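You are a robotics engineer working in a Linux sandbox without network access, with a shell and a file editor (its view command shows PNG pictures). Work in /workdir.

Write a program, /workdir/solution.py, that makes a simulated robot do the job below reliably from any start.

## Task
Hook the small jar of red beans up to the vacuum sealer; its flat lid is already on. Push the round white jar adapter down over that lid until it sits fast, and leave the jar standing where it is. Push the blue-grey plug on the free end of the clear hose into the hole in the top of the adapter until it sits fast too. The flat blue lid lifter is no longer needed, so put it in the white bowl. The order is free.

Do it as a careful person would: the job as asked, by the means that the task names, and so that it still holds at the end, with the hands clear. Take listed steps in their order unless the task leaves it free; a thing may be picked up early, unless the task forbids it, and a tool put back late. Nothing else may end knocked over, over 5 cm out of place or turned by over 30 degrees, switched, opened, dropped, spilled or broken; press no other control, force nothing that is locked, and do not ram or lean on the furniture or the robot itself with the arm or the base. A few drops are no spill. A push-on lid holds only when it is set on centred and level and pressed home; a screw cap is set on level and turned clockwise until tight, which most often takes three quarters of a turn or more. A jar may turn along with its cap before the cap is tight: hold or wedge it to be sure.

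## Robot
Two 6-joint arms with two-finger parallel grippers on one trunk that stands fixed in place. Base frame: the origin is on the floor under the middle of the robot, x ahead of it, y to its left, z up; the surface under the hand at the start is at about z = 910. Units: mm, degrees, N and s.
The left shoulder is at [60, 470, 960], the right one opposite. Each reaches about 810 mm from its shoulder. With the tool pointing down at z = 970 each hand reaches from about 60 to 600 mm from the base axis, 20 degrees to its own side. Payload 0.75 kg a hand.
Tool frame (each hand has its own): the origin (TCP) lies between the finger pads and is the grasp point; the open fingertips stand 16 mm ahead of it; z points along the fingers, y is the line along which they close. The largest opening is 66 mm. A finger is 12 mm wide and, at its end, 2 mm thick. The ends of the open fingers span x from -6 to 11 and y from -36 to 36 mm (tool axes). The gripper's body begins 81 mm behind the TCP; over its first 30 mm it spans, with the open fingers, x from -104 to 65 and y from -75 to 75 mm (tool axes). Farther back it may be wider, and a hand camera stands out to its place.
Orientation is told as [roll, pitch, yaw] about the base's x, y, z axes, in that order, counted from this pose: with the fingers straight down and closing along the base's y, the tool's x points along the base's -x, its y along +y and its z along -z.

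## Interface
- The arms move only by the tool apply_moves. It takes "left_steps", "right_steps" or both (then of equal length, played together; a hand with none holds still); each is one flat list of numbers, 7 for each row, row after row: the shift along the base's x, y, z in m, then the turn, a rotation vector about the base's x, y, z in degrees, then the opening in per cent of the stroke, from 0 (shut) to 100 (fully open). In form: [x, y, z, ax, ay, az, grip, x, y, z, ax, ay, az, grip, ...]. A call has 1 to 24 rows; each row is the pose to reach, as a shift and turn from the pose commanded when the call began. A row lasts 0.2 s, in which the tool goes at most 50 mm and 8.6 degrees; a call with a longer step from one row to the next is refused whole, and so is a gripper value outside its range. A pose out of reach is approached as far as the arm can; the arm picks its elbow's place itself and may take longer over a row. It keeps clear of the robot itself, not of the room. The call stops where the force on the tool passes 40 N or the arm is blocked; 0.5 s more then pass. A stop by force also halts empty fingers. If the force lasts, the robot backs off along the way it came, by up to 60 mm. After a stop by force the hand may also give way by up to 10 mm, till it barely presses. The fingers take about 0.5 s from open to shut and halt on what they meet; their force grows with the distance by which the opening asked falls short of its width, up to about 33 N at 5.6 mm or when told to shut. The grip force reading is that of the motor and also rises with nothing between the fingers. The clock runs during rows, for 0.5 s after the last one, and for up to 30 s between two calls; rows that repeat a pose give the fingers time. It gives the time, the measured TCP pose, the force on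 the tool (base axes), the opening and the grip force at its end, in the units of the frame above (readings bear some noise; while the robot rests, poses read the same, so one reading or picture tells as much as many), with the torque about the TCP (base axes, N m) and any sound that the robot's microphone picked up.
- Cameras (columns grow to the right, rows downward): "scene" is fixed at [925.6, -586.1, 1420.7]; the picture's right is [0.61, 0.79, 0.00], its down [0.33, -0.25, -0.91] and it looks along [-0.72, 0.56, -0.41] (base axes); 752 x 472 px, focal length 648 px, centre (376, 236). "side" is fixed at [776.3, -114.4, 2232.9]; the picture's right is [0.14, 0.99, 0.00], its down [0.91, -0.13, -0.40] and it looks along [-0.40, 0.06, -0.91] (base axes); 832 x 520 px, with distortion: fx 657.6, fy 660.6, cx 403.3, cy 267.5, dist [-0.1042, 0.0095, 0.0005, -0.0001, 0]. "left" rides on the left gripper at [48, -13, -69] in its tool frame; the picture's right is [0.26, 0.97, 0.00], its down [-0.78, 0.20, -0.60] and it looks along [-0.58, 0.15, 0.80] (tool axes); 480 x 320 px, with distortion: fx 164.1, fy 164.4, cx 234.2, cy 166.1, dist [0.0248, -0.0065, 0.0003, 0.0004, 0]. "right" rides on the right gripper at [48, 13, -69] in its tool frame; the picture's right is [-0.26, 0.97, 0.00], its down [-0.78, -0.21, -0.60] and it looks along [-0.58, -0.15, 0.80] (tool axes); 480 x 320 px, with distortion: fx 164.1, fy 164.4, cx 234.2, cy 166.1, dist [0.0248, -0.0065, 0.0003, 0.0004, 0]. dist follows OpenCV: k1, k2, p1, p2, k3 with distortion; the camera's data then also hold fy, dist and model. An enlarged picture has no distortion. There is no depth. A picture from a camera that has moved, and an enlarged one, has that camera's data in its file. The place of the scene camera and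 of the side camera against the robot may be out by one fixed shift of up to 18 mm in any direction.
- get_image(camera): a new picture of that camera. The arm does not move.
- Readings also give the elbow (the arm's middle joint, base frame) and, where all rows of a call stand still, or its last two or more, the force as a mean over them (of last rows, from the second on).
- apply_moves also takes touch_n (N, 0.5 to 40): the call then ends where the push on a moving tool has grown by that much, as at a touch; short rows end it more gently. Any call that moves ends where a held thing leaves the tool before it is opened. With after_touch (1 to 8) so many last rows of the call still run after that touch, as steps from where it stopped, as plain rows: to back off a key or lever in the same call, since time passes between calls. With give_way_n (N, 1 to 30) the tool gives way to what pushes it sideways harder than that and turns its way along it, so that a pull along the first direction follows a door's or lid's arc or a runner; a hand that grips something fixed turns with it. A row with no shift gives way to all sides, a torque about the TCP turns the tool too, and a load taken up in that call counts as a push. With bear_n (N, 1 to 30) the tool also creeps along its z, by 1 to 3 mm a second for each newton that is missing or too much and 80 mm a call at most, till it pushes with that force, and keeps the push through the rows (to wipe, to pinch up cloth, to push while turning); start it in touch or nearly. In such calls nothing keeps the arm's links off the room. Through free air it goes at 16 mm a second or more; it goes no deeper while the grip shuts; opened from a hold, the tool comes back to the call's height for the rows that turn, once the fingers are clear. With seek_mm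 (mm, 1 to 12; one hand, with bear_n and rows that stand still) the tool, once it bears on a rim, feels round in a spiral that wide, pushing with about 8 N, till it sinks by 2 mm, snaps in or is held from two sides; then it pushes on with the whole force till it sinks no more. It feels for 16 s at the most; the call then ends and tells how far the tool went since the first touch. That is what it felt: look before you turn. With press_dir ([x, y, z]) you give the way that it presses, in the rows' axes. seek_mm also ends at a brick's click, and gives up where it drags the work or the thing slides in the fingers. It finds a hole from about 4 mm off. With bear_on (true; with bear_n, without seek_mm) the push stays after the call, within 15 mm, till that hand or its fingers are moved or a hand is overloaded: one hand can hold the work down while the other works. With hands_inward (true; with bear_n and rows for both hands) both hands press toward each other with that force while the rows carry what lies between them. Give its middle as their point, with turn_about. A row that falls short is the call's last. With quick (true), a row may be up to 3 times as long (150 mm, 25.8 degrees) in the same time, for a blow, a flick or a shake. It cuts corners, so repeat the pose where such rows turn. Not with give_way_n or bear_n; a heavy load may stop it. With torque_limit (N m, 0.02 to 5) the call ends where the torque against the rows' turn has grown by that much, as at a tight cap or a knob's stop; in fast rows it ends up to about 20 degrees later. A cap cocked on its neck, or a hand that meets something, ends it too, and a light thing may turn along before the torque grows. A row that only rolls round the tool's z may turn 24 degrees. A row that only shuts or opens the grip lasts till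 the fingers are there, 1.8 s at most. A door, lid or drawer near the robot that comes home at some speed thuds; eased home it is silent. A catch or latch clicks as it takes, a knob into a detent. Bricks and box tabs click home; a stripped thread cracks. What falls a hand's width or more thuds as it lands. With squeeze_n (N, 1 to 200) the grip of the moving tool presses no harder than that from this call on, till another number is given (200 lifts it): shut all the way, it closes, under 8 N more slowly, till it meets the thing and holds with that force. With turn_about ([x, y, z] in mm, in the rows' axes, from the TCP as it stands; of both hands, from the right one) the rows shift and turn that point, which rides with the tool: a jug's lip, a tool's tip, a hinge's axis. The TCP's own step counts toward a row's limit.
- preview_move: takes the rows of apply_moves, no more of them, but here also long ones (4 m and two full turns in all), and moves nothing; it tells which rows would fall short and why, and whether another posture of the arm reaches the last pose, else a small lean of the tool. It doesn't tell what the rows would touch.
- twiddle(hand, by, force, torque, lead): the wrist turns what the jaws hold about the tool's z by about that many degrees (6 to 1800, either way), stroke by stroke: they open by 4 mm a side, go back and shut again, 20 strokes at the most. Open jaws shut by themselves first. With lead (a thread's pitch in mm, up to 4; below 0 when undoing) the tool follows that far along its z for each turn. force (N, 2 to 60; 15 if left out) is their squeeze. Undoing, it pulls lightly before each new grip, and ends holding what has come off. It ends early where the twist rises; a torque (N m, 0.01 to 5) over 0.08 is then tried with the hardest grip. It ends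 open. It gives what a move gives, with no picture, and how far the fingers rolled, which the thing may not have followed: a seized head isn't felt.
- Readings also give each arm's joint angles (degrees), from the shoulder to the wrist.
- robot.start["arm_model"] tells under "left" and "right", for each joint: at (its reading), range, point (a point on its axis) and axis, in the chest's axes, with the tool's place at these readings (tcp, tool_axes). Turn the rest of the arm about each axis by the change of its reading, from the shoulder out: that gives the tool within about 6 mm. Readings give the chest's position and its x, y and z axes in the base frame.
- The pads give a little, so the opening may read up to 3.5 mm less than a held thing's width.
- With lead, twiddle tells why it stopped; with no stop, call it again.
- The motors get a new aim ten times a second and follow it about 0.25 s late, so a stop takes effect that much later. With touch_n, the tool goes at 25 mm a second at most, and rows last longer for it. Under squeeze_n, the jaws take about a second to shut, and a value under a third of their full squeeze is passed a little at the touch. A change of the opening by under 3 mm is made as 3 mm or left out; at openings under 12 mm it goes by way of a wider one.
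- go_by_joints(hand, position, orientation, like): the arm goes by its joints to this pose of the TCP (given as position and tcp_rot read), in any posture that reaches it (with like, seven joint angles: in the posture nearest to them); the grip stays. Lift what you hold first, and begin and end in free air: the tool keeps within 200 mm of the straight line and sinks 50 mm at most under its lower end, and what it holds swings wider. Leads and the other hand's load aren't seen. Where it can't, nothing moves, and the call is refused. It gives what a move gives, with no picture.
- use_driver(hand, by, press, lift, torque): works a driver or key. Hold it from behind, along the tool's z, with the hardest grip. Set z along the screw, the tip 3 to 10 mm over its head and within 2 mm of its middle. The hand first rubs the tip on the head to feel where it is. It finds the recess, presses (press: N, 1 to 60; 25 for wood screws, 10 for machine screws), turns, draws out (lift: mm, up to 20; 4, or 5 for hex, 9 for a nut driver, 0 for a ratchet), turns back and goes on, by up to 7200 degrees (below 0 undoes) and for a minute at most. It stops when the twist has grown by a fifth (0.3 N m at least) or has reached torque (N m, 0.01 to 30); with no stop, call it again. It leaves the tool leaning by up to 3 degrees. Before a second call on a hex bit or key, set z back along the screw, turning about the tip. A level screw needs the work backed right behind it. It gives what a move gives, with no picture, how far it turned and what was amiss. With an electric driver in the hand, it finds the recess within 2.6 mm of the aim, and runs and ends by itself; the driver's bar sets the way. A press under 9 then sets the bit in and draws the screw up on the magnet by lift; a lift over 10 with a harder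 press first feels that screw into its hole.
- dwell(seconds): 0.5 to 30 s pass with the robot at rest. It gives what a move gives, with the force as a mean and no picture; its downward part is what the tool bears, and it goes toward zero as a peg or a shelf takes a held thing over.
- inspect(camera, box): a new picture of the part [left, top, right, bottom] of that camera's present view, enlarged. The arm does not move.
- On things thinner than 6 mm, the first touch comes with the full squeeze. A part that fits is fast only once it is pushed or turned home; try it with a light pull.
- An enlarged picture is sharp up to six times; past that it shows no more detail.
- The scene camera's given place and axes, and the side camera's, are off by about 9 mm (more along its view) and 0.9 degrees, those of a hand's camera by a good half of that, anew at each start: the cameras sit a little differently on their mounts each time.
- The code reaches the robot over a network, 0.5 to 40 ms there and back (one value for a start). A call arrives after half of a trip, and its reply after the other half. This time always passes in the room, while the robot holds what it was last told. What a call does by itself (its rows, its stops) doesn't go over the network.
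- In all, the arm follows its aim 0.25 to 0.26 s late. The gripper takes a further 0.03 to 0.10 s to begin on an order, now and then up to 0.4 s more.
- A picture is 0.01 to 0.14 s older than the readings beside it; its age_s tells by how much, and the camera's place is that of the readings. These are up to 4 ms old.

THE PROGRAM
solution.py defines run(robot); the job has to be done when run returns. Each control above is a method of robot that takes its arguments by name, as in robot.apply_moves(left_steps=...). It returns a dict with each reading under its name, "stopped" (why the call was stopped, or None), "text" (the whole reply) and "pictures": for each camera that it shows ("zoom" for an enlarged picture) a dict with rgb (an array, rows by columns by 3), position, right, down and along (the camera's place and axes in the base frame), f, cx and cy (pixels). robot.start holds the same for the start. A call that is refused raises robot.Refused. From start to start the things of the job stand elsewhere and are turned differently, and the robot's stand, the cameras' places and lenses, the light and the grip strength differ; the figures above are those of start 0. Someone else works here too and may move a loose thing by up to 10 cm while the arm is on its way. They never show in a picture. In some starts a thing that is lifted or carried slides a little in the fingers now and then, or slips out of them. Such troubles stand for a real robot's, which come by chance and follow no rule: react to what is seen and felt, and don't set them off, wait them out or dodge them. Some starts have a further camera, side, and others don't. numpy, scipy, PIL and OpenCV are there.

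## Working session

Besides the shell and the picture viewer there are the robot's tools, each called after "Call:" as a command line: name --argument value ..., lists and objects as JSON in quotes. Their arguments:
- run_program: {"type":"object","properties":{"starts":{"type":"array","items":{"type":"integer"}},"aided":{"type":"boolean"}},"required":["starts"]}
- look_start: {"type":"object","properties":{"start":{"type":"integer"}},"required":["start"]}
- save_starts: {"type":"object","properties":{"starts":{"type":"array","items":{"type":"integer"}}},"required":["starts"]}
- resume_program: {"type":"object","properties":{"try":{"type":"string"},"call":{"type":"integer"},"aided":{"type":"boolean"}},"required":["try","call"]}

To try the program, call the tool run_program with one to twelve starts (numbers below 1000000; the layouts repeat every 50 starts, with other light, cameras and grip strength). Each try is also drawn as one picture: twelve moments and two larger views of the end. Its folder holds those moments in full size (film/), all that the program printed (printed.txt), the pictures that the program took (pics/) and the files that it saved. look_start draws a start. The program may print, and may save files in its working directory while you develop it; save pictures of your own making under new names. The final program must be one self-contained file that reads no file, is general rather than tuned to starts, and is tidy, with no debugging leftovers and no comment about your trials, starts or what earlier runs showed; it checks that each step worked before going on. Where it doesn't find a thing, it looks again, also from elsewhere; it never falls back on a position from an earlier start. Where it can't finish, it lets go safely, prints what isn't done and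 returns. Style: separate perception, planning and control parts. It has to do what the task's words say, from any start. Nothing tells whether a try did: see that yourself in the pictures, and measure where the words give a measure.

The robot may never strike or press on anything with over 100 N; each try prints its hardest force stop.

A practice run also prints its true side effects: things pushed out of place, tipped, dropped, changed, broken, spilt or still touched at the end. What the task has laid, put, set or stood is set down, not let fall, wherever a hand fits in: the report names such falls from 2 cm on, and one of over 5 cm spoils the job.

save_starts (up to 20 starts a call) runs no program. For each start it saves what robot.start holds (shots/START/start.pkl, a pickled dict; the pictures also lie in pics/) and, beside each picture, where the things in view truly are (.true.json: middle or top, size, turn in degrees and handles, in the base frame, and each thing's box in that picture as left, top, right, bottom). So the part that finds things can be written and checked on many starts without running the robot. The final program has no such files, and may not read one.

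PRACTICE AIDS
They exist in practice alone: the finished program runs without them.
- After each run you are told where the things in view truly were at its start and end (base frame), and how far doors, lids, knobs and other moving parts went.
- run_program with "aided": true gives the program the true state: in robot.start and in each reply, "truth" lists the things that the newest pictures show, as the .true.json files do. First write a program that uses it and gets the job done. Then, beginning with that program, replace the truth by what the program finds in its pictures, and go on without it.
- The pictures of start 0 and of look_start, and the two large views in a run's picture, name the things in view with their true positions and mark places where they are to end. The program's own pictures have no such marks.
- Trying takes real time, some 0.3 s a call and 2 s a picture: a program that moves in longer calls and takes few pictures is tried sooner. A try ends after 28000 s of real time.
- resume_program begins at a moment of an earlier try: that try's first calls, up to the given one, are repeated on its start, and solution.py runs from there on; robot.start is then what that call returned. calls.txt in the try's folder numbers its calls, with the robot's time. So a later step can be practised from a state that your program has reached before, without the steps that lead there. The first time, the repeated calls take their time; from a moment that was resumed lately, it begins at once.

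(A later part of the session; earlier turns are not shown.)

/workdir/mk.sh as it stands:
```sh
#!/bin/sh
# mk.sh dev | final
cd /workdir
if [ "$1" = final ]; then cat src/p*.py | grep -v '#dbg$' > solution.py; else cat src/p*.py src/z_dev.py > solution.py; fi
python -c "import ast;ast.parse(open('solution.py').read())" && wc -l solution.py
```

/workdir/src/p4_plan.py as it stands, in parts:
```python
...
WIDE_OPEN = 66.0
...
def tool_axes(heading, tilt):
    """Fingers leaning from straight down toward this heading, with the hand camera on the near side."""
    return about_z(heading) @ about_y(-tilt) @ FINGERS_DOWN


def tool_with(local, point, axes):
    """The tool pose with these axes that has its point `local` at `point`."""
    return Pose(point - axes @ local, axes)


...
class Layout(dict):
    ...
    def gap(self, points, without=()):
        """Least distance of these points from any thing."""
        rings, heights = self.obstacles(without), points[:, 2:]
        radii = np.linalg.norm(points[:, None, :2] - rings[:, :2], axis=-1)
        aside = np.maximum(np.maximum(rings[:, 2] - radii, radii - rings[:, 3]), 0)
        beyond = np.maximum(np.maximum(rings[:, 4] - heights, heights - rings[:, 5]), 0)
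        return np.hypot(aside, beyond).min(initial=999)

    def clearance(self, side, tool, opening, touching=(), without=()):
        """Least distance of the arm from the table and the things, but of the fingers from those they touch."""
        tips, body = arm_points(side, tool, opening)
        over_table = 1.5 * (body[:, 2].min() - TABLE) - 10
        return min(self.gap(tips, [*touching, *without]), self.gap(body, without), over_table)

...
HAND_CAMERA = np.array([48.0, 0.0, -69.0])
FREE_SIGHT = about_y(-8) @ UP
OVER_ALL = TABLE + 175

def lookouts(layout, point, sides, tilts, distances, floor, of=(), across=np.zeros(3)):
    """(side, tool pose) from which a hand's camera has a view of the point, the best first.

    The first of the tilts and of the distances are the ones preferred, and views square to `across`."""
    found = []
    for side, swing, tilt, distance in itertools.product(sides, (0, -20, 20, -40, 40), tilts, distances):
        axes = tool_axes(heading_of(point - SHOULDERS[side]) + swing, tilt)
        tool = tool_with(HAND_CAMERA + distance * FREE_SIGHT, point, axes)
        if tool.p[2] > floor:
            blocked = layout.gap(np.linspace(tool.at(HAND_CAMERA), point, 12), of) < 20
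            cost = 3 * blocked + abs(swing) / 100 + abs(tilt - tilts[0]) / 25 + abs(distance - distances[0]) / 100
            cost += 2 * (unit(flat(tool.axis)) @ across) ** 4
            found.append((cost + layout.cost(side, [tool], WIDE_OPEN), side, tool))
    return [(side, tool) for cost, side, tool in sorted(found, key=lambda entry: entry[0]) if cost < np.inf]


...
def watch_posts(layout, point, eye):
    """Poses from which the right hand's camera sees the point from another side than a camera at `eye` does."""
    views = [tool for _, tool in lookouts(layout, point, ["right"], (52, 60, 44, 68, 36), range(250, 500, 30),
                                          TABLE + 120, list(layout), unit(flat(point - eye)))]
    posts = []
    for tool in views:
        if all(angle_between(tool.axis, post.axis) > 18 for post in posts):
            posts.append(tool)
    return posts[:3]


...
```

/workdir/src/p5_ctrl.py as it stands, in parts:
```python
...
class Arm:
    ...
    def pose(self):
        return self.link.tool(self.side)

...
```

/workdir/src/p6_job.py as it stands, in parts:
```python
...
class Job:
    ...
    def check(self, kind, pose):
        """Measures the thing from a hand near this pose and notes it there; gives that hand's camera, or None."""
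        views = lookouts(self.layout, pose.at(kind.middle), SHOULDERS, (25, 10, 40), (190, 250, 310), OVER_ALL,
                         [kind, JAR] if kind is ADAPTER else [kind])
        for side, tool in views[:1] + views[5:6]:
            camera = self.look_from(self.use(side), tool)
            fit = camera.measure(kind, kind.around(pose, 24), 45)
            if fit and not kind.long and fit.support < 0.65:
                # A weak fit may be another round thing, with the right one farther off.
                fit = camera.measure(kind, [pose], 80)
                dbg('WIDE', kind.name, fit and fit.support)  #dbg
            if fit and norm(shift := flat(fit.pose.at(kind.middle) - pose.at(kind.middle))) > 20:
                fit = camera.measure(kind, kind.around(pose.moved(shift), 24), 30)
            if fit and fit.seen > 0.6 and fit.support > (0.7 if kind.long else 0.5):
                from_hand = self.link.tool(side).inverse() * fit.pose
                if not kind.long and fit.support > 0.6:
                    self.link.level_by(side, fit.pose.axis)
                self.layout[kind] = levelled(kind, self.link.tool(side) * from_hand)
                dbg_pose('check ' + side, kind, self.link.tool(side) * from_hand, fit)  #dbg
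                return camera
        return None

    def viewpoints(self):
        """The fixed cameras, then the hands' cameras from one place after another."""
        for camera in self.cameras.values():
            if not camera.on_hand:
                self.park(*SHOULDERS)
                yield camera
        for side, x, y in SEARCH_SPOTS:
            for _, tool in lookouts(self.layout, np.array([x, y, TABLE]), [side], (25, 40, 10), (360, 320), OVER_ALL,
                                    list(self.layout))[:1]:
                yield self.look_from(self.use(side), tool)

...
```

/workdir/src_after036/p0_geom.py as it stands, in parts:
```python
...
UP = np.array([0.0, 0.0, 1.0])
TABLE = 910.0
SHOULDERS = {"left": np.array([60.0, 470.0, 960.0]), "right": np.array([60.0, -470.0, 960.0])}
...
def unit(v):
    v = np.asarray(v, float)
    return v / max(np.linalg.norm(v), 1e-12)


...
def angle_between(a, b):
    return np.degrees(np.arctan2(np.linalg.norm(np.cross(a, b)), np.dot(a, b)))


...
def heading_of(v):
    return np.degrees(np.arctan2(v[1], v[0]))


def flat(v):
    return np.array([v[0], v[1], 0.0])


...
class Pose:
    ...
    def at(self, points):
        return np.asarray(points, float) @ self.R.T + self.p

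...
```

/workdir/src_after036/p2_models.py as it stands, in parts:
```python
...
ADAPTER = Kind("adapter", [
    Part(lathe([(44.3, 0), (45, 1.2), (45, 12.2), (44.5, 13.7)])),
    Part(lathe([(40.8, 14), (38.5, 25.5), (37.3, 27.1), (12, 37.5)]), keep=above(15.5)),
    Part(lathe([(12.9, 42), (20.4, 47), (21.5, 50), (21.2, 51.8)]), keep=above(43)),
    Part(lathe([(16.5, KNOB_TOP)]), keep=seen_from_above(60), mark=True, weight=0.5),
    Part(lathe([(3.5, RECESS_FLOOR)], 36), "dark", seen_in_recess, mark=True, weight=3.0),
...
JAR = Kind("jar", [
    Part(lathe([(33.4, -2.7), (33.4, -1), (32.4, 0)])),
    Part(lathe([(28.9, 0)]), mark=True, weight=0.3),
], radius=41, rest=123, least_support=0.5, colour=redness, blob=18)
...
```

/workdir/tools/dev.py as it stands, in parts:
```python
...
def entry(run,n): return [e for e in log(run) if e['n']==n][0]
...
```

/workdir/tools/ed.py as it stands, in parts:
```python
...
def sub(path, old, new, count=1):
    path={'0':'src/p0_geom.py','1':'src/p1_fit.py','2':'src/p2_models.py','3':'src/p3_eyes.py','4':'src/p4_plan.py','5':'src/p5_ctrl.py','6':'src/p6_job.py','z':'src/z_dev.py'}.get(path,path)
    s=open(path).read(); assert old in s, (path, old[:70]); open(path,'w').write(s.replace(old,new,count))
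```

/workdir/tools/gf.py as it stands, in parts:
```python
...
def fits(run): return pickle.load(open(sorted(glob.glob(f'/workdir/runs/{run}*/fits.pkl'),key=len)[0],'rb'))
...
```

```bash
cd /workdir && grep -v 'travel miss' runs/042_start403/dbg.txt | cut -c1-170 | head -30; echo ...; grep -n -B25 -A12 'stopped' runs/042_start403/dbg.txt | cut -c1-190
```

```text
  0  262s RESUMED ['scene', 'side', 'left', 'right'] ['left_elbow', 'left_finger_force', 'left_ft_force', 'left_joint angles', 'left_opening', 'left_position', 'left_tcp_
  1  262s mount left [4.9 2.6 3. ] sup 0.93
  3  264s mount right [-0.5 -0.8  5.3] sup 0.80
  5  264s glimpse bowl [ 409.  -214.3  944. ] err [ 9.  12.7  0. ] tilt 0.7 
  7  264s glimpse jar with the adapter [ 441.7  207.1 1044. ] err [17.7  8.1  0. ] tilt 0.4 
 12  264s glimpse plug [512.2 293.  916.2] err [20.2  4.   0.2] head -82 pitch -0 roll 1 
 14  283s mount right [-0.4 -0.2  6.4] sup 0.84
 16  283s slant right [-1.2 -3.1  0. ]
 16  283s check right bowl [ 401.2 -240.1  936. ] err [  1.2 -13.1  -8. ] tilt 0.0 sup 0.65 seen 0.72
 20  292s slant left [ 2.9 -1.2  0. ]
 20  292s check left jar with the adapter [ 423.8  201.9 1043.1] err [-0.2  2.9 -0.9] tilt 0.0 sup 0.70 seen 0.88
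 20  292s FIND lid lifter
 37  337s mount right [-0.6 -0.2  6.6] sup 0.92
 53  369s check left plug [490.7 292.4 914.6] err [-1.3  3.4 -1.4] head -79 pitch -2 roll 3 sup 0.93 seen 1.00
 53  369s TROUBLE the lid lifter was not found
 56  375s glimpse bowl [ 409.  -214.3  944. ] err [ 9.  12.7  0. ] tilt 0.7 
 58  375s glimpse jar with the adapter [ 441.7  207.2 1044. ] err [17.7  8.2  0. ] tilt 0.4 
 63  375s glimpse plug [512.8 291.9 916.2] err [20.8  2.9  0.2] head -81 pitch -0 roll 1 
 66  392s WIDE bowl 0.6666871771481451
 67  392s slant right [-0.9 -3.2  0. ]
 67  392s check right bowl [ 401.  -236.7  936.2] err [ 1.  -9.7 -7.8] tilt 0.3 sup 0.61 seen 0.83
 70  402s slant left [ 2.9 -1.4  0. ]
 70  402s check left jar with the adapter [ 423.8  201.3 1043.1] err [-0.2  2.3 -0.9] tilt 0.2 sup 0.70 seen 0.91
 70  402s FIND lid lifter
106  488s check left plug [491.2 291.6 915.1] err [-0.8  2.6 -0.9] head -79 pitch -3 roll 4 sup 0.95 seen 1.00
106  488s TROUBLE the lid lifter was not found
109  495s glimpse bowl [ 409.  -214.3  944. ] err [ 9.  12.7  0. ] tilt 0.7 
111  495s glimpse jar with the adapter [ 441.7  207.2 1044. ] err [17.7  8.2  0. ] tilt 0.4 
116  495s glimpse plug [512.  293.3 916.2] err [20.   4.3  0.2] head -82 pitch -0 roll 1 
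119  512s WIDE bowl 0.6679372114790795
...
245-437 1205s travel miss 6 mm 0 deg
246-438 1208s travel miss 12 mm 1 deg
247-440 1215s travel miss 9 mm 1 deg
248-442 1220s travel miss 6 mm 1 deg
249-445 1225s travel miss 2 mm 0 deg
250-448 1229s travel miss 2 mm 0 deg
251-451 1236s travel miss 5 mm 1 deg
252-452 1240s travel miss 4 mm 0 deg
253-454 1240s check left plug [492.9 290.7 914.4] err [ 0.9  1.7 -1.6] head -80 pitch -1 roll 2 sup 0.96 seen 1.00
254-454 1240s take plug left final False cost 0.5 [-11.  30.  86. -34.  57. -94.]
255-457 1254s travel miss 6 mm 3 deg
256-460 1256s standoff 110 plug [496.5 287.5 920.9] err [ 4.5 -1.5  4.9] head -80 pitch -5 roll -5 sup 0.96 seen 1.00
257-464 1261s standoff 45 plug [495.2 286.3 921.5] err [ 3.2 -2.7  5.5] head -81 pitch -11 roll -5 sup 0.90 seen 1.00
258-466 1262s standoff 16 plug [494.1 286.  920.2] err [ 2.1 -3.   4.2] head -81 pitch -14 roll -1 sup 0.86 seen 1.00
259-469 1267s bear 2 [492.6 287.4 928.1] [1.9, 0.8, 9.9] snaps 1 None ja[424 199 971] t0 ad[ 424  199 1044] t0 pl[492 289 916] t90 li[ 371 -164  919] t0 bo[ 400 -227  944] t0
260-469 1267s miss [-2.7 -1.3  0.8]
261-470 1268s width 16.4
262-473 1273s travel miss 2 mm 0 deg
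263-474 1273s hold plug [ 4.3  0.  14.3] moved [ 0.7  0.2 -0.5] turned [-0.5 -1.4 -1.7] sup 0.70 seen 0.58
264-477 1276s lowered pl[551 304 916] t89
265-480 1279s released pl[553 301 916] t90
266-482 1288s travel miss 4 mm 5 deg
267-484 1289s check left plug [552.8 303.7 914.9] err [-0.2  2.7 -1.1] head -101 pitch -5 roll 5 sup 0.98 seen 1.00
268-484 1289s take plug left final True cost 1.3 [-20.  47.  51.   0.  82. -99.]
269-487 1301s travel miss 3 mm 3 deg
270:488 1302s >> stopped in row 2 (left hand): the force on the tool passed its limit at 40 N (the readings are from after the stop); the commanded pose is now the measured one
271:488 1302s TROUBLE the left arm was stopped in row 2 (left hand): the force on the tool passed its limit at 40 N (the readings are from after the stop); the commanded pose is now the meas
272-491 1311s travel miss 4 mm 1 deg
273-493 1311s glimpse bowl [ 409.  -214.3  944. ] err [ 9.  12.7  0. ] tilt 0.7 
274-495 1311s glimpse jar with the adapter [ 441.8  207.1 1044. ] err [17.8  8.1  0. ] tilt 0.4 
275-499 1311s glimpse plug [568.3 313.7 916.3] err [15.3 12.7  0.3] head -106 pitch -0 roll 3 
276-500 1323s travel miss 9 mm 1 deg
277-502 1323s WIDE bowl 0.6818786016525075
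278-503 1323s slant right [-0.6 -3.3  0. ]
279-503 1323s check right bowl [ 401.8 -235.3  935.9] err [ 1.8 -8.3 -8.1] tilt 2.6 sup 0.64 seen 0.81
280-504 1330s travel miss 5 mm 0 deg
281-505 1333s travel miss 6 mm 0 deg
282-507 1334s slant left [ 2.8 -1.7  0. ]
283-507 1334s check left jar with the adapter [ 424.2  201.  1043.4] err [ 0.2  2.  -0.6] tilt 0.1 sup 0.71 seen 0.93
```

```bash
cd /workdir && grep -v 'travel miss' runs/043_start419/dbg.txt | grep -v -e 'slant' -e 'mount' | cut -c1-190 | head -90
```

```text
  0  176s RESUMED ['scene', 'side', 'left', 'right'] ['left_elbow', 'left_finger_force', 'left_ft_force', 'left_joint angles', 'left_opening', 'left_position', 'left_tcp_rot', 'left_wrist_to
  5  179s glimpse bowl [ 474.6 -255.   944. ] err [0.6 6.  0. ] tilt 1.0 
  7  179s glimpse adapter [412.6  41.  936. ] err [0.6 4.  0. ] tilt 0.8 
  9  179s glimpse jar [ 398.4  186.5 1033. ] err [ 5.4 -6.5  0. ] tilt 0.8 
 13  179s glimpse lid lifter [ 547.7 -183.1  916.7] err [-0.3 -0.1 -2.3] head 180 pitch 2 roll -180 
 15  179s glimpse plug [487.4 308.3 916.5] err [-4.6 19.3  0.5] head -81 pitch -1 roll -2 
 17  200s check right bowl [ 474.3 -262.9  942.9] err [ 0.3 -1.9 -1.1] tilt 0.0 sup 0.77 seen 1.00
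 20  209s check left adapter [409.   34.1 938.8] err [-3.  -2.9  2.8] tilt 0.0 sup 0.78 seen 1.00
 22  213s check left jar [ 388.7  191.3 1035.5] err [-4.3 -1.7  2.5] tilt 0.6 sup 0.88 seen 1.00
 27  227s FIND lid lifter
 70  355s check right lid lifter [ 550.1 -184.7  913. ] err [ 2.1 -1.7 -6. ] head 178 pitch 0 roll -1 sup 0.87 seen 0.99
 74  366s check left plug [488.2 283.3 917.1] err [-3.8 -5.7  1.1] head -82 pitch -1 roll -2 sup 0.97 seen 1.00
 75  374s slide right [-35.   60.6   0. ] [ 36.  54.  41. -27.  70.  64.]
 79  382s standoff 110 lid lifter [ 546.9 -184.6  909. ] err [ -1.1  -1.6 -10. ] head 178 pitch -1 roll 178 sup 0.85 seen 0.74
 83  386s standoff 45 lid lifter [ 548.3 -186.7  908.5] err [  0.3  -3.7 -10.5] head 177 pitch 1 roll 165 sup 0.87 seen 0.48
 87  390s standoff 16 lid lifter [ 550.4 -188.2  907.4] err [  2.4  -5.2 -11.6] head 177 pitch 1 roll 171 sup 0.91 seen 0.29
 89  394s bear 3 [ 594.4 -189.4  937. ] [1.6, 1.2, 5.2] snaps 0 None ja[393 193 971] t0 ad[412  37 936] t0 pl[492 289 916] t90 li[ 550 -183  919] t0 bo[ 474 -261  944] t0
 90  398s dragged [-35.   60.6   0. ] [ 568.6 -140.8  936.9] [-9.5, -14.5, 9.8] li[ 524 -134  919] t0
 97  410s check right lid lifter [ 516.8 -127.3  912.9] err [ 2.8 -0.3 -6.1] head 179 pitch -1 roll -0 sup 0.90 seen 1.00
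 97  410s take lid lifter right final False cost 3.6 [ 47.  49.  54. -32.  68.  55.]
102  423s standoff 110 lid lifter [ 517.2 -132.8  912.4] err [ 3.2 -5.8 -6.6] head 178 pitch -0 roll -1 sup 0.78 seen 1.00
104  427s standoff 45 lid lifter [ 516.4 -133.4  914.2] err [ 2.4 -6.4 -4.8] head 178 pitch 0 roll -0 sup 0.77 seen 1.00
106  428s standoff 16 lid lifter [ 516.2 -133.7  914.9] err [ 2.2 -6.7 -4.1] head 178 pitch 0 roll -1 sup 0.74 seen 0.92
110  433s bear 2 [ 514.  -128.8  929.6] [4.9, 7.6, 12.3] snaps 0 None li[ 514 -127  919] t0
110  433s miss [ 0.8 -1.4 -0.4]
111  435s width 23.2
114  439s >> stopped in row 5 (right hand): the held thing left the tool; the commanded pose is now the measured one
114  439s TROUBLE the right arm was stopped in row 5 (right hand): the held thing left the tool; the commanded pose is now the measured one
121  450s glimpse bowl [ 474.7 -255.   944. ] err [0.7 6.  0. ] tilt 0.9 
123  450s glimpse adapter [412.6  41.  936. ] err [0.6 4.  0. ] tilt 0.8 
125  450s glimpse jar [ 398.3  186.5 1033. ] err [ 5.3 -6.5  0. ] tilt 0.8 
127  450s glimpse lid lifter [517.3 -95.5 919. ] err [-0.7  3.5 -0. ] head 178 pitch 0 roll -1 
129  450s glimpse plug [487.  309.8 916.5] err [-5.  20.8  0.5] head -81 pitch -1 roll -2 
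132  466s check right bowl [ 474.  -263.1  943.2] err [-0.  -2.1 -0.8] tilt 0.0 sup 0.76 seen 1.00
135  475s check left adapter [408.9  33.9 938.6] err [-3.1 -3.1  2.6] tilt 0.0 sup 0.78 seen 1.00
137  479s check left jar [ 390.5  190.9 1036. ] err [-2.5 -2.1  3. ] tilt 2.1 sup 0.85 seen 1.00
140  487s check right bowl [ 473.6 -262.1  942. ] err [-0.4 -1.1 -2. ] tilt 2.1 sup 0.67 seen 1.00
141  487s blue share [-0.13, -0.06, -0.0, 0.0, 0.0]
143  490s check right lid lifter [ 520.  -100.8  913.5] err [ 2.  -1.8 -5.5] head 179 pitch -0 roll -0 sup 0.90 seen 1.00
148  503s check left plug [490.4 283.  917.8] err [-1.6 -6.   1.8] head -81 pitch -2 roll -3 sup 0.96 seen 1.00
149  514s take lid lifter right final False cost 3.2 [ 49.  54.  44. -32.  72.  54.]
154  522s standoff 110 lid lifter [ 520.5 -104.5  912.3] err [ 2.5 -5.5 -6.7] head 178 pitch -0 roll -1 sup 0.78 seen 1.00
156  526s standoff 45 lid lifter [ 520.1 -105.9  912.7] err [ 2.1 -6.9 -6.3] head 178 pitch 1 roll -0 sup 0.82 seen 1.00
160  529s standoff 16 lid lifter [ 519.3 -105.7  914.9] err [ 1.3 -6.7 -4.1] head 178 pitch 0 roll -1 sup 0.74 seen 0.93
163  531s standoff 16 lid lifter [ 519.7 -105.4  914.8] err [ 1.7 -6.4 -4.2] head 178 pitch 0 roll -1 sup 0.75 seen 0.91
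167  537s bear 2 [ 518.4 -100.1  929.4] [9.7, 14.7, 14.4] snaps 0 None li[518 -99 919] t0
167  537s miss [ 1.6 -1.8 -0.8]
168  538s width 23.8
170  541s >> stopped in row 5 (right hand): the held thing left the tool; the commanded pose is now the measured one
170  541s TROUBLE the right arm was stopped in row 5 (right hand): the held thing left the tool; the commanded pose is now the measured one
177  553s glimpse bowl [ 474.6 -255.   944. ] err [0.6 6.  0. ] tilt 0.9 
179  553s glimpse adapter [412.6  41.  936. ] err [0.6 4.  0. ] tilt 0.8 
181  553s glimpse jar [ 398.3  186.5 1033. ] err [ 5.3 -6.5  0. ] tilt 0.8 
183  553s glimpse lid lifter [512.9 -99.3 918.7] err [-0.1  3.7 -0.3] head 180 pitch 0 roll -1 
185  553s glimpse plug [486.8 310.7 916.5] err [-5.2 21.7  0.5] head -81 pitch -1 roll -2 
189  569s WIDE bowl 0.7261192683519178
189  569s check right bowl [ 475.7 -264.2  943.3] err [ 1.7 -3.2 -0.7] tilt 1.4 sup 0.73 seen 1.00
192  579s check left adapter [409.   34.  938.6] err [-3.  -3.   2.6] tilt 0.1 sup 0.80 seen 1.00
194  582s check left jar [ 389.8  190.8 1035.5] err [-3.2 -2.2  2.5] tilt 1.1 sup 0.85 seen 1.00
198  590s WIDE bowl 0.7203777684063044
198  590s check right bowl [ 477.9 -265.8  943. ] err [ 3.9 -4.8 -1. ] tilt 0.2 sup 0.72 seen 1.00
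199  590s blue share [-0.14, -0.06, -0.0, 0.0, 0.0]
201  595s check right lid lifter [ 520.4 -106.9  915. ] err [ 7.4 -3.9 -4. ] head -179 pitch -2 roll 1 sup 0.89 seen 1.00
205  607s check left plug [490.7 283.  917.2] err [-1.3 -6.   1.2] head -82 pitch -1 roll -1 sup 0.96 seen 1.00
205  607s take adapter left final True cost 0.0 [-61.  42.  58.  30.  67. -70.]
208  616s standoff 110 adapter [406.1  35.2 932.4] err [-5.9 -1.8 -3.6] tilt 1.5 sup 0.76 seen 1.00
212  621s standoff 45 adapter [408.1  36.8 933. ] err [-3.9 -0.2 -3. ] tilt 1.8 sup 0.80 seen 1.00
214  622s standoff 16 adapter [408.7  37.2 933.5] err [-3.3  0.2 -2.5] tilt 1.2 sup 0.87 seen 0.91
216  625s miss [-1.3 -0.9 -2.7]
217  626s width 40.0
219  631s carried adapter [-51.  14.  61.  24.  83. -50.]
220  631s hold adapter [3.9 0.  3. ] moved [-1.8 -0.6 -1. ] turned [-0.2  0.7  0.1] sup 0.87 seen 0.74
223  639s        right [ 0.1 -9.4 76.3] ax [-1.2 -0.7] sd [1.7 1.2 1.5] over [0. 0. 0.] jar 0.90/1.00 adapter 0.82/1.00
224  639s        scene [ 1.3  3.6 72.7] ax [0.6 0. ] sd [1.6 4.4 2.1] over [0. 0. 0.] jar 0.85/1.00 adapter 0.76/1.00
224  639s    GAP [ 4.7 -6.2 75.8] ax [ 0.1 -0.2] true [ 5.  -6.9 76.7] tilt 0 F [7.5, -9.7, 5.3] op 40.0
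225  644s      move 62 [-0.4  0.5 62. ] 0.4
226  644s        right [-2.4 -2.1 62.3] ax [-0.7 -1.2] sd [0.8 0.6 1.3] over [-4.6 -3.2  0.2] jar 0.87/1.00 adapter 0.86/0.87
227  644s        scene [-2.6  8.7 59.3] ax [ 0.6 -0.1] sd [0.8 2.2 1.5] over [-3.5  9.9 -2.9] jar 0.86/1.00 adapter 0.89/0.79
227  644s    GAP [ 0.4  0.  62. ] ax [ 0.1 -0.5] true [ 0.9  0.2 62.7] tilt 1 F [9.8, -14.9, 7.6] op 40.0
228  647s      move 24 [-0.4  0.6 23.5] 0.4
229  647s        right [-1.5 -1.  23.8] ax [-0.7 -1.3] sd [0.8 0.6 1.3] over [-2.8 -2.1  0.4] jar 0.83/0.60 adapter 0.87/0.80
230  647s        scene [-3.5  9.2 20.9] ax [ 0.7 -0.1] sd [0.8 2.2 1.5] over [-3.   8.7 -2.7] jar 0.80/0.70 adapter 0.85/0.78
230  647s    GAP [-0.2 -0.  23.7] ax [ 0.1 -0.6] true [-0.   0.3 24.7] tilt 1 F [10.8, -13.7, 6.7] op 40.0
231  649s      move 6 [-1.1  1.1  5.3] 0.6
232  650s      move 6 [-1.   0.9  5.2] 0.5
233  651s      move 6 [-0.4  0.2  6.9] 0.4
234  651s        right [-1.3 -0.3  7.3] ax [-1.1 -0.9] sd [0.8 0.6 1.3] over [-1.2 -0.9  0.4] jar 0.93/0.19 adapter 0.92/0.79
235  651s        scene [-3.4  8.8  4.7] ax [0.4 0.3] sd [0.8 2.2 1.5] over [-3.2  9.1 -3.2] jar 0.72/0.50 adapter 0.88/0.77
235  651s    GAP [-0.4  0.4  7.2] ax [-0.3 -0.3] true [0.1 0.1 7.7] tilt 0 F [-6.3, 10.5, -6.9] op 40.0
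236  653s      move 2 [-0.1  0.4  3.8] 0.5
```

```bash
cd /workdir && python - <<'EOF'
import pickle, numpy as np
np.set_printoptions(precision=1, suppress=True, linewidth=200)
L = pickle.load(open('runs/042_start403/log.pkl','rb'))
for e in L[483:492]:
    kw = e['kw']; st = e['st']
    print(e['n'], e['name'], {k:(len(v)//7 if k.endswith('steps') else v) for k,v in kw.items()}, st['left_position'], st['left_tcp_rot'], 'F', st['left_ft_force'], 'T', st['left_wrist_torque'], 'J', st['left_joint angles'], 'op', st['left_opening'])
    if e['n'] in (487, 488):
        print(np.array(kw['left_steps']).reshape(-1,7)[-6:] * [1000,1000,1000,1,1,1,1])
        print(e['r']['text'][:900])
EOF
ls runs/042_start403/pics | tail -130 | head -30
```

```text
484 inspect {'camera': 'left', 'box': [161, 39, 316, 143]} [495.7, 322.2, 1090.0] [-5.3, -19.4, -19.6] F [6.2, 0.0, -1.1] T [-0.18, -0.19, 0.05] J [15.9, 7.1, 0.0, 77.7, 6.7, 76.3, -5.2] op 66.0
485 apply_moves {'left_steps': 3} [495.3, 321.7, 1090.5] [-5.3, -19.4, -19.7] F [7.7, -2.6, -0.8] T [0.05, -0.32, 0.04] J [15.9, 7.0, 0.0, 77.7, 6.7, 76.4, -5.2] op 34.1
486 apply_moves {'left_steps': 24} [507.4, 312.3, 1084.7] [-2.1, 1.0, 55.2] F [-23.7, 8.8, -14.7] T [-0.21, -0.28, -0.06] J [18.8, 24.4, 0.0, 51.0, 1.6, 102.9, 74.3] op 34.1
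487 apply_moves {'left_steps': 11} [549.1, 295.1, 1034.1] [4.1, 0.1, 78.6] F [-30.4, 10.3, -13.3] T [-0.03, -0.39, 0.08] J [19.4, 43.4, 0.0, 27.9, 0.8, 112.8, 98.2] op 34.1
[[  0.   -1.3  -3.    2.5   4.7  20.   51.5]
 [ -0.1  -1.5  -3.5   3.    5.4  23.3  51.5]
 [ 15.   -6.6 -19.    2.8   5.1  23.4  51.5]
 [ 28.9 -11.2 -34.5   2.8   5.1  23.4  51.5]
 [ 41.6 -15.4 -49.9   2.9   5.4  23.3  51.5]
 [ 41.6 -15.4 -49.9   2.9   5.4  23.3  51.5]]
time_s: 1300.9
left_position: [549.1, 295.1, 1034.1]
left_tcp_rot: [4.1, 0.1, 78.6]
left_ft_force: [-30.4, 10.3, -13.3]
left_wrist_torque: [-0.03, -0.39, 0.08]
left_opening: 34.1
left_finger_force: 0.0
left_joint angles: [19.4, 43.4, 0.0, 27.9, 0.8, 112.8, 98.2]
left_elbow: [294.9, 387.0, 1137.2]
right_position: [316.4, -474.1, 1174.8]
right_tcp_rot: [0.6, 2.6, -0.3]
right_ft_force: [2.5, 0.5, 0.5]
right_wrist_torque: [0.0, -0.01, -0.04]
right_opening: 66.0
right_finger_force: 0.1
right_joint angles: [-1.3, -13.8, 0.0, 82.6, 0.6, 113.9, -0.8]
right_elbow: [46.0, -470.1, 1266.2]
left joints allow a turn about the tool's z of: [270.0, -70.0]
chest position: [-0.0, -0.0, 959.9]
chest axes: [[1.0, 0.0, 0.0], [0.0, 1.0, 0.0], [0.0, 0.0, 1.0]]
488 apply_moves {'left_steps': 2} [554.4, 293.7, 1017.2] [4.2, 2.0, 78.9] F [-11.4, 3.6, -5.4] T [-0.1, -0.14, 0.0] J [18.7, 43.2, 0.0, 31.6, 2.7, 109.0, 98.2] op 34.1
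[[ 2.2  0.8  1.4 -2.8 -1.5  0.6 51.5]
 [ 2.2  0.8  1.4 -2.8 -1.5  0.6 51.5]]
time_s: 1302.2
left_position: [554.4, 293.7, 1017.2]
left_tcp_rot: [4.2, 2.0, 78.9]
left_ft_force: [-11.4, 3.6, -5.4]
left_wrist_torque: [-0.1, -0.14, 0.0]
left_opening: 34.1
left_finger_force: 0.0
left_joint angles: [18.7, 43.2, 0.0, 31.6, 2.7, 109.0, 98.2]
left_elbow: [296.0, 389.8, 1138.1]
right_position: [316.4, -474.0, 1174.9]
right_tcp_rot: [0.6, 2.6, -0.3]
right_ft_force: [0.6, -0.3, 1.0]
right_wrist_torque: [-0.06, 0.08, -0.03]
right_opening: 66.0
right_finger_force: 0.1
right_joint angles: [-1.3, -13.8, 0.0, 82.6, 0.6, 113.9, -0.8]
right_elbow: [46.0, -470.1, 1266.2]
left joints allow a turn about the tool's z of: [270.0, -70.0]
chest position: [-0.0, -0.0, 959.9]
chest axes: [[1.0, 0.0, 0.0], [0.0, 1.0, 0.0], [0.0, 0.0, 1.0]]
stops so far: 1, the hardest at 40 N
stopped in row 2 (left hand): the force on the tool passed its limit at 40 N (the readings are from after the stop); 
489 apply_moves {'left_steps': 3} [554.0, 293.1, 1037.2] [4.2, 2.1, 78.7] F [-19.7, 6.6, -7.0] T [0.01, -0.37, 0.03] J [18.7, 48.2, 0.0, 18.1, 3.1, 117.5, 98.6] op 34.1
490 apply_moves {'left_steps': 24} [381.5, 439.6, 1163.6] [-1.6, 3.9, 21.8] F [16.5, -2.5, 10.8] T [-0.12, -0.31, 0.02] J [3.4, -1.8, 0.0, 72.1, 3.4, 112.5, 26.5] op 34.1
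491 apply_moves {'left_steps': 10} [319.4, 470.4, 1173.7] [-3.7, 2.1, 0.0] F [14.7, 0.1, 12.0] T [0.1, 0.17, 0.08] J [-2.8, -13.6, 0.0, 82.7, 3.9, 113.3, -1.3] op 34.1
492 inspect {'camera': 'scene', 'box': [0, 0, 752, 472]} [319.4, 470.4, 1173.7] [-3.7, 2.1, 0.0] F [14.7, 0.1, 12.0] T [0.1, 0.17, 0.08] J [-2.8, -13.6, 0.0, 82.7, 3.9, 113.3, -1.3] op 34.1
664_zoom.json
664_zoom.png
666_zoom.json
666_zoom.png
667_zoom.json
667_zoom.png
669_zoom.json
669_zoom.png
670_zoom.json
670_zoom.png
672_zoom.json
672_zoom.png
673_zoom.json
673_zoom.png
676_zoom.json
676_zoom.png
677_zoom.json
677_zoom.png
683_zoom.json
683_zoom.png
687_zoom.json
687_zoom.png
689_zoom.json
689_zoom.png
698_zoom.json
698_zoom.png
701_side.json
701_side.png
704_side.json
704_side.png
```

```bash
cd /workdir && sed -n 1,45p runs/043_start419/dbg.txt | cut -c1-150; cat tools/sheet.py; python - <<'EOF'
import pickle, numpy as np
np.set_printoptions(precision=0, suppress=True, linewidth=200)
for run, hi in (('043_start419', 71), ('042_start403', 53)):
    F = pickle.load(open(f'runs/{run}/fits.pkl','rb'))
    print(run)
    for f in F:
        if f['kind']=='lid lifter' and f['n']<=hi: print(f['n'], f['cam'], f['pose'][0], 'sup %.2f seen %.2f'%(f['support'], f['seen']), 'cam', f['view'][0])
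EOF
```

```text
  0  176s RESUMED ['scene', 'side', 'left', 'right'] ['left_elbow', 'left_finger_force', 'left_ft_force', 'left_joint angles', 'left_opening', 'left_p
  1  176s mount left [ 0.5 -0.1  3.7] sup 0.92
  3  179s mount right [-1.2 -1.3  5.1] sup 0.87
  5  179s glimpse bowl [ 474.6 -255.   944. ] err [0.6 6.  0. ] tilt 1.0 
  7  179s glimpse adapter [412.6  41.  936. ] err [0.6 4.  0. ] tilt 0.8 
  9  179s glimpse jar [ 398.4  186.5 1033. ] err [ 5.4 -6.5  0. ] tilt 0.8 
 13  179s glimpse lid lifter [ 547.7 -183.1  916.7] err [-0.3 -0.1 -2.3] head 180 pitch 2 roll -180 
 15  179s glimpse plug [487.4 308.3 916.5] err [-4.6 19.3  0.5] head -81 pitch -1 roll -2 
 16  200s travel miss 6 mm 0 deg
 17  200s slant right [-0.4 -2.8  0. ]
 17  200s check right bowl [ 474.3 -262.9  942.9] err [ 0.3 -1.9 -1.1] tilt 0.0 sup 0.77 seen 1.00
 18  204s travel miss 2 mm 0 deg
 19  209s travel miss 6 mm 0 deg
 20  209s slant left [ 0.9 -0.5  0. ]
 20  209s check left adapter [409.   34.1 938.8] err [-3.  -2.9  2.8] tilt 0.0 sup 0.78 seen 1.00
 21  213s travel miss 6 mm 0 deg
 22  213s slant left [0.7 0.  0. ]
 22  213s check left jar [ 388.7  191.3 1035.5] err [-4.3 -1.7  2.5] tilt 0.6 sup 0.88 seen 1.00
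 23  217s travel miss 5 mm 0 deg
 24  221s travel miss 14 mm 1 deg
 26  227s travel miss 1 mm 0 deg
 27  227s FIND lid lifter
 28  235s travel miss 7 mm 1 deg
 32  246s travel miss 7 mm 0 deg
 34  252s travel miss 1 mm 0 deg
 36  260s travel miss 10 mm 1 deg
 39  267s travel miss 8 mm 0 deg
 41  272s travel miss 4 mm 0 deg
 43  278s travel miss 14 mm 1 deg
 44  282s travel miss 4 mm 1 deg
 48  292s travel miss 2 mm 1 deg
 51  299s travel miss 5 mm 0 deg
 52  303s travel miss 11 mm 1 deg
 54  308s travel miss 7 mm 0 deg
 56  314s travel miss 13 mm 2 deg
 57  318s travel miss 6 mm 1 deg
 60  326s travel miss 4 mm 1 deg
 61  330s travel miss 9 mm 1 deg
 63  334s travel miss 10 mm 1 deg
 65  340s travel miss 5 mm 0 deg
 69  355s travel miss 9 mm 2 deg
 70  355s check right lid lifter [ 550.1 -184.7  913. ] err [ 2.1 -1.7 -6. ] head 178 pitch 0 roll -1 sup 0.87 seen 0.99
 71  362s travel miss 6 mm 1 deg
 72  366s travel miss 4 mm 1 deg
 74  366s check left plug [488.2 283.3 917.1] err [-3.8 -5.7  1.1] head -82 pitch -1 roll -2 sup 0.97 seen 1.00
import sys, json, cv2, numpy as np
run, names = sys.argv[1], sys.argv[2:]
ims = []
for n in names:
    im = cv2.imread(f'runs/{run}/pics/{n}_zoom.png'); im = cv2.resize(im, (420, 280))
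    j = json.load(open(f'runs/{run}/pics/{n}_zoom.json'))
    cv2.putText(im, n + ' ' + str(np.round(j['position']).astype(int).tolist()), (4, 16), 0, 0.5, (0, 255, 0), 1)
    ims.append(im)
while len(ims) % 4: ims.append(np.zeros_like(ims[0]))
cv2.imwrite('view/m.png', np.vstack([np.hstack(ims[i:i + 4]) for i in range(0, len(ims), 4)]))
043_start419
11 scene [ 548. -183.  917.] sup 0.63 seen 1.00 cam [ 706. -677. 1380.]
12 scene [501. 279. 933.] sup 0.31 seen 1.00 cam [ 706. -677. 1380.]
13 scene [262. 259. 965.] sup 0.54 seen 1.00 cam [ 706. -677. 1380.]
25 right [ 539. -189.  922.] sup 0.35 seen 1.00 cam [ 399. -255. 1162.]
27 right [ 523. -146.  915.] sup 0.23 seen 1.00 cam [ 347. -288. 1123.]
30 scene [ 549. -187.  921.] sup 0.64 seen 1.00 cam [ 706. -677. 1380.]
31 scene [220. 237. 911.] sup 0.36 seen 1.00 cam [ 706. -677. 1380.]
33 right [ 546. -184.  917.] sup 0.51 seen 1.00 cam [ 400. -259. 1168.]
35 right [ 551. -171.  927.] sup 0.20 seen 1.00 cam [ 348. -291. 1124.]
38 side [ 551. -199.  889.] sup 0.88 seen 1.00 cam [ 189.   72. 2262.]
40 right [ 561. -184.  919.] sup 0.36 seen 1.00 cam [ 430. -254. 1119.]
42 right [ 551. -184.  917.] sup 0.51 seen 1.00 cam [ 404. -268. 1175.]
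46 left [ 531. -188.  922.] sup 0.95 seen 0.56 cam [ 257.  286. 1208.]
47 left [477. 255. 926.] sup 0.25 seen 1.00 cam [ 256.  286. 1207.]
50 left [ 540. -207.  905.] sup 0.85 seen 1.00 cam [ 215.  260. 1210.]
53 right [ 547. -182.  920.] sup 0.33 seen 1.00 cam [ 417. -260. 1118.]
55 right [ 548. -181.  917.] sup 0.43 seen 1.00 cam [ 394. -274. 1174.]
59 left [ 536. -195.  908.] sup 0.79 seen 0.67 cam [ 382.  211. 1207.]
62 right [ 546. -183.  918.] sup 0.44 seen 1.00 cam [ 417. -249. 1119.]
64 right [ 547. -183.  918.] sup 0.51 seen 1.00 cam [ 391. -265. 1169.]
67 right [ 563. -181.  895.] sup 0.63 seen 1.00 cam [ 251. -203. 1214.]
68 right [ 692. -312.  932.] sup 0.35 seen 1.00 cam [ 250. -204. 1213.]
70 right [ 550. -185.  904.] sup 0.87 seen 0.99 cam [ 430. -150. 1121.]
042_start403
9 scene [509. 301. 916.] sup 0.20 seen 1.00 cam [ 969. -556. 1426.]
24 side [ 355. -163.  897.] sup 0.41 seen 1.00 cam [ 626. -235. 1899.]
25 side [491. 244. 919.] sup 0.26 seen 1.00 cam [ 626. -235. 1899.]
30 left [ 384. -170.  900.] sup 0.65 seen 0.42 cam [ 216.  267. 1209.]
31 left [489. 291. 925.] sup 0.19 seen 1.00 cam [ 216.  267. 1209.]
34 left [ 378. -164.  906.] sup 0.92 seen 1.00 cam [ 375.  215. 1206.]
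38 right [ 375. -176.  910.] sup 0.56 seen 1.00 cam [ 273. -249. 1124.]
40 right [ 373. -179.  914.] sup 0.53 seen 1.00 cam [ 314. -207. 1149.]
43 right [ 341. -189.  920.] sup 0.53 seen 0.42 cam [ 253. -203. 1207.]
46 right [416. 290. 914.] sup 0.40 seen 1.00 cam [ 368. -233. 1207.]
49 right [ 326. -184.  916.] sup 0.37 seen 1.00 cam [ 253. -322. 1250.]
```

```bash
cd /workdir && cat tools/ed.py && python - <<'EOF'
exec(open('/workdir/tools/ed.py').read())
sub('4', '''def lookouts(layout, point, sides, tilts, distances, floor, of=(), across=np.zeros(3)):
    """(side, tool pose) from which a hand's camera has a view of the point, the best first.

    The first of the tilts and of the distances are the ones preferred, and views square to `across`."""
    found = []
    for side, swing, tilt, distance in itertools.product(sides, (0, -20, 20, -40, 40), tilts, distances):
        axes = tool_axes(heading_of(point - SHOULDERS[side]) + swing, tilt)
        tool = tool_with(HAND_CAMERA + distance * FREE_SIGHT, point, axes)
        if tool.p[2] > floor:
            blocked = layout.gap(np.linspace(tool.at(HAND_CAMERA), point, 12), of) < 20
            cost = 3 * blocked + abs(swing) / 100 + abs(tilt - tilts[0]) / 25 + abs(distance - distances[0]) / 100
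            cost += 2 * (unit(flat(tool.axis)) @ across) ** 4
            found.append((cost + layout.cost(side, [tool], WIDE_OPEN), side, tool))
    return [(side, tool) for cost, side, tool in sorted(found, key=lambda entry: entry[0]) if cost < np.inf]
''', '''def lookouts(layout, point, sides, tilts, distances, floor, widest=40, view_cost=lambda tool: 0.0):
    """(side, tool pose) from which a hand's camera sees the point, from different directions, the best first.

    The first of the tilts and of the distances are the ones preferred."""
    found, views = [], []
    for side, swing, tilt, distance in itertools.product(sides, range(-widest, widest + 1, 20), tilts, distances):
        axes = tool_axes(heading_of(point - SHOULDERS[side]) + swing, tilt)
        tool = tool_with(HAND_CAMERA + distance * FREE_SIGHT, point, axes)
        if tool.p[2] > floor and (cost := layout.cost(side, [tool], WIDE_OPEN)) < np.inf:
            cost += abs(swing) / 100 + abs(tilt - tilts[0]) / 25 + abs(distance - distances[0]) / 100
            found.append((cost + view_cost(tool), side, tool))
    for _, side, tool in sorted(found, key=lambda entry: entry[0]):
        if all(angle_between(tool.axis, other.axis) > 18 for _, other in views):
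            views.append((side, tool))
    return views


def close_views(layout, kind, pose):
    """Lookouts from which the other things hide little of this one."""
    middle, of = pose.at(kind.middle), [kind, JAR] if kind is ADAPTER else [kind]

    def view_cost(tool):
        eye = tool.at(HAND_CAMERA)
        return 3 * (layout.gap(np.linspace(eye, middle, 12), of) < 20) + 10 * layout.hidden_share(kind, pose, eye, of)

    return lookouts(layout, middle, SHOULDERS, (25, 10, 40), (190, 250, 310), OVER_ALL, 80, view_cost)
''')
sub('4', '''    views = [tool for _, tool in lookouts(layout, point, ["right"], (52, 60, 44, 68, 36), range(250, 500, 30),
                                          TABLE + 120, list(layout), unit(flat(point - eye)))]
    posts = []
    for tool in views:
        if all(angle_between(tool.axis, post.axis) > 18 for post in posts):
            posts.append(tool)
    return posts[:3]
''', '''    views = lookouts(layout, point, ["right"], (52, 60, 44, 68, 36), range(250, 500, 30), TABLE + 120,
                     view_cost=lambda tool: 2 * (unit(flat(tool.axis)) @ unit(flat(point - eye))) ** 4)
    return [tool for _, tool in views[:3]]
''')
sub('4', '''    def clearance(self, side, tool, opening, touching=(), without=()):
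''', '''    def hidden_share(self, kind, pose, eye, without):
        """How much of a thing in this pose the things hide from the eye."""
        points = np.linspace(*pose.at([kind.middle - kind.long * kind.radius * UP * way for way in (-0.9, 0.9)]), 5)
        return np.mean([self.gap(np.linspace(point, point + 160 * unit(eye - point), 33), without) < 2
                        for point in points])

    def clearance(self, side, tool, opening, touching=(), without=()):
''')
sub('6', '''        views = lookouts(self.layout, pose.at(kind.middle), SHOULDERS, (25, 10, 40), (190, 250, 310), OVER_ALL,
                         [kind, JAR] if kind is ADAPTER else [kind])
        for side, tool in views[:1] + views[5:6]:
''', '''        for side, tool in close_views(self.layout, kind, pose)[:2]:
''')
sub('6', '''            for _, tool in lookouts(self.layout, np.array([x, y, TABLE]), [side], (25, 40, 10), (360, 320), OVER_ALL,
                                    list(self.layout))[:1]:
''', '''            views = lookouts(self.layout, np.array([x, y, TABLE]), [side], (25, 40, 10), (360, 320), OVER_ALL)
            for _, tool in views[:1]:
''')
EOF
./mk.sh dev; cat tools/k5.py; sed -n 1,40p tools/k.py
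```

```text
import os; os.chdir('/workdir')
def sub(path, old, new, count=1):
    path={'0':'src/p0_geom.py','1':'src/p1_fit.py','2':'src/p2_models.py','3':'src/p3_eyes.py','4':'src/p4_plan.py','5':'src/p5_ctrl.py','6':'src/p6_job.py','z':'src/z_dev.py'}.get(path,path)
    s=open(path).read(); assert old in s, (path, old[:70]); open(path,'w').write(s.replace(old,new,count))
2087 solution.py
__n2=__name__; __name__='x'
exec(open('/workdir/tools/k4.py').read().replace("if __n=='__main__'","if 0"))
def show(s,L):
    t0=time.time(); out='%s c%.1f'%(s,lifter_cost(L))
    for _ in range(3):
        p=plan_slide(L)
        if not p: break
        tool=grip_frame(LIFTER,L[LIFTER])*p[1]
        out+=' -> %s %s g%.0f s%.1f'%(p[0][0],p[2][:2].astype(int),L.clearance(p[0],tool,0,[LIFTER]),strain(p[0],tool))
        L=L.with_pose(LIFTER,L[LIFTER].moved(p[2])); out+=' c%.1f'%lifter_cost(L)
    t=plan_transfer(L,LIFTER,goal_of(L,LIFTER),4)
    print(out,'|',t and '%.1f %s'%(t.cost,t.final),'%.0fs'%(time.time()-t0),flush=True)
if sys.argv[1]=='hard':
    for s in (14,23,52,170): cases[s]=case(s)
    for s,L in cases.items(): show(s,L)
else:
    out=[]
    for i in range(50):
        T=truth_of(i); T.setdefault('grey hose plug',{'centre':[442,339,916]}); L=layout_of(T)
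        if adapter_goes_first(L): L=L.capped(SEATS[ADAPTER].home(L[JAR]))
        c=lifter_cost(L); out.append(round(c,1))
        if c>5: show(i,L)
    print(sorted(out)[25:])
exec(open('/workdir/tools/dev.py').read())
SL=np.array([1.5,-6.,0])
def layout_of(T):
    c=lambda n:np.array(T[n]['centre'])
    return Layout({JAR:Pose(c('sealed bean jar')+[0,0,63]),ADAPTER:Pose(c('jar sealer adapter')-[0,0,26]),BOWL:Pose(c('used dish')-[0,0,34]),
     LIFTER:Pose(c('lid lifter')-[0,0,9],lying(T['lid lifter']['yaw'])),PLUG:PLUG.placed(c('grey hose plug'),lying(-78))})
def desc(t): return '%4d/%3d'%(heading_of(t.R@[-1,0,0] if abs(t.axis[2])>.7 else t.axis),angle_between(t.axis,-UP))
if __name__=='__main__':
  for i in range(int(sys.argv[1]),int(sys.argv[2])):
    T=truth_of(i); T.setdefault('grey hose plug',{'centre':[442,339,916]}); L=layout_of(T); out='%2d'%i; t0=time.time()
    def step(k):
        global out,L
        out+=' |'
        for n in range(3):
            t=plan_transfer(L,k,goal_of(L,k),4+2*n)
            if t is None: out+=' NONE'; break
            g=grip_frame(k,L[k])*t.grasp; h=hold_of(k,g,levelled(k,L[k])); e=t.end*h.inverse()
            out+=' %s%s>%s c%.1f g%.0f'%(t.side[0],desc(g),desc(e),t.cost,L.clearance(t.side,g,GRIPS[k].opening,[k]))
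            if k.long: out+='' if abs(t.grasp.R[1,1])>.999 else '*'
            if route(L,t.side,SL,home(t.side),backed(g,110),GRIPS[k].opening) is None: out+=' NOROUTE1'
            if route(L,t.side,SL,g.moved(30*UP),e.moved((35 if not t.final or k is PLUG else 75)*UP),0,k,h) is None: out+=' NOROUTE2'
            if not t.final: out+=' RELAY%s'%(np.round(t.end.at(k.middle)-L[k].at(k.middle))[:2].astype(int))
            elif k in SEATS: out+=' w%d'%len(watch_posts(L,t.end.p+16*UP,np.array([900,-500,1400])))
            L[k]=t.end
            if route(L,t.side,SL,backed(e,60).moved(20*UP),home(t.side),66) is None: out+=' NOROUTE3'
            if t.final: break
        if k is ADAPTER: L=L.capped(L[k])
        if k is LIFTER: L.pop(k)
    for k in ((ADAPTER,LIFTER) if adapter_goes_first(L) else (LIFTER,ADAPTER)): step(k)
    step(PLUG)
    print(out,'%.0fs'%(time.time()-t0))
```

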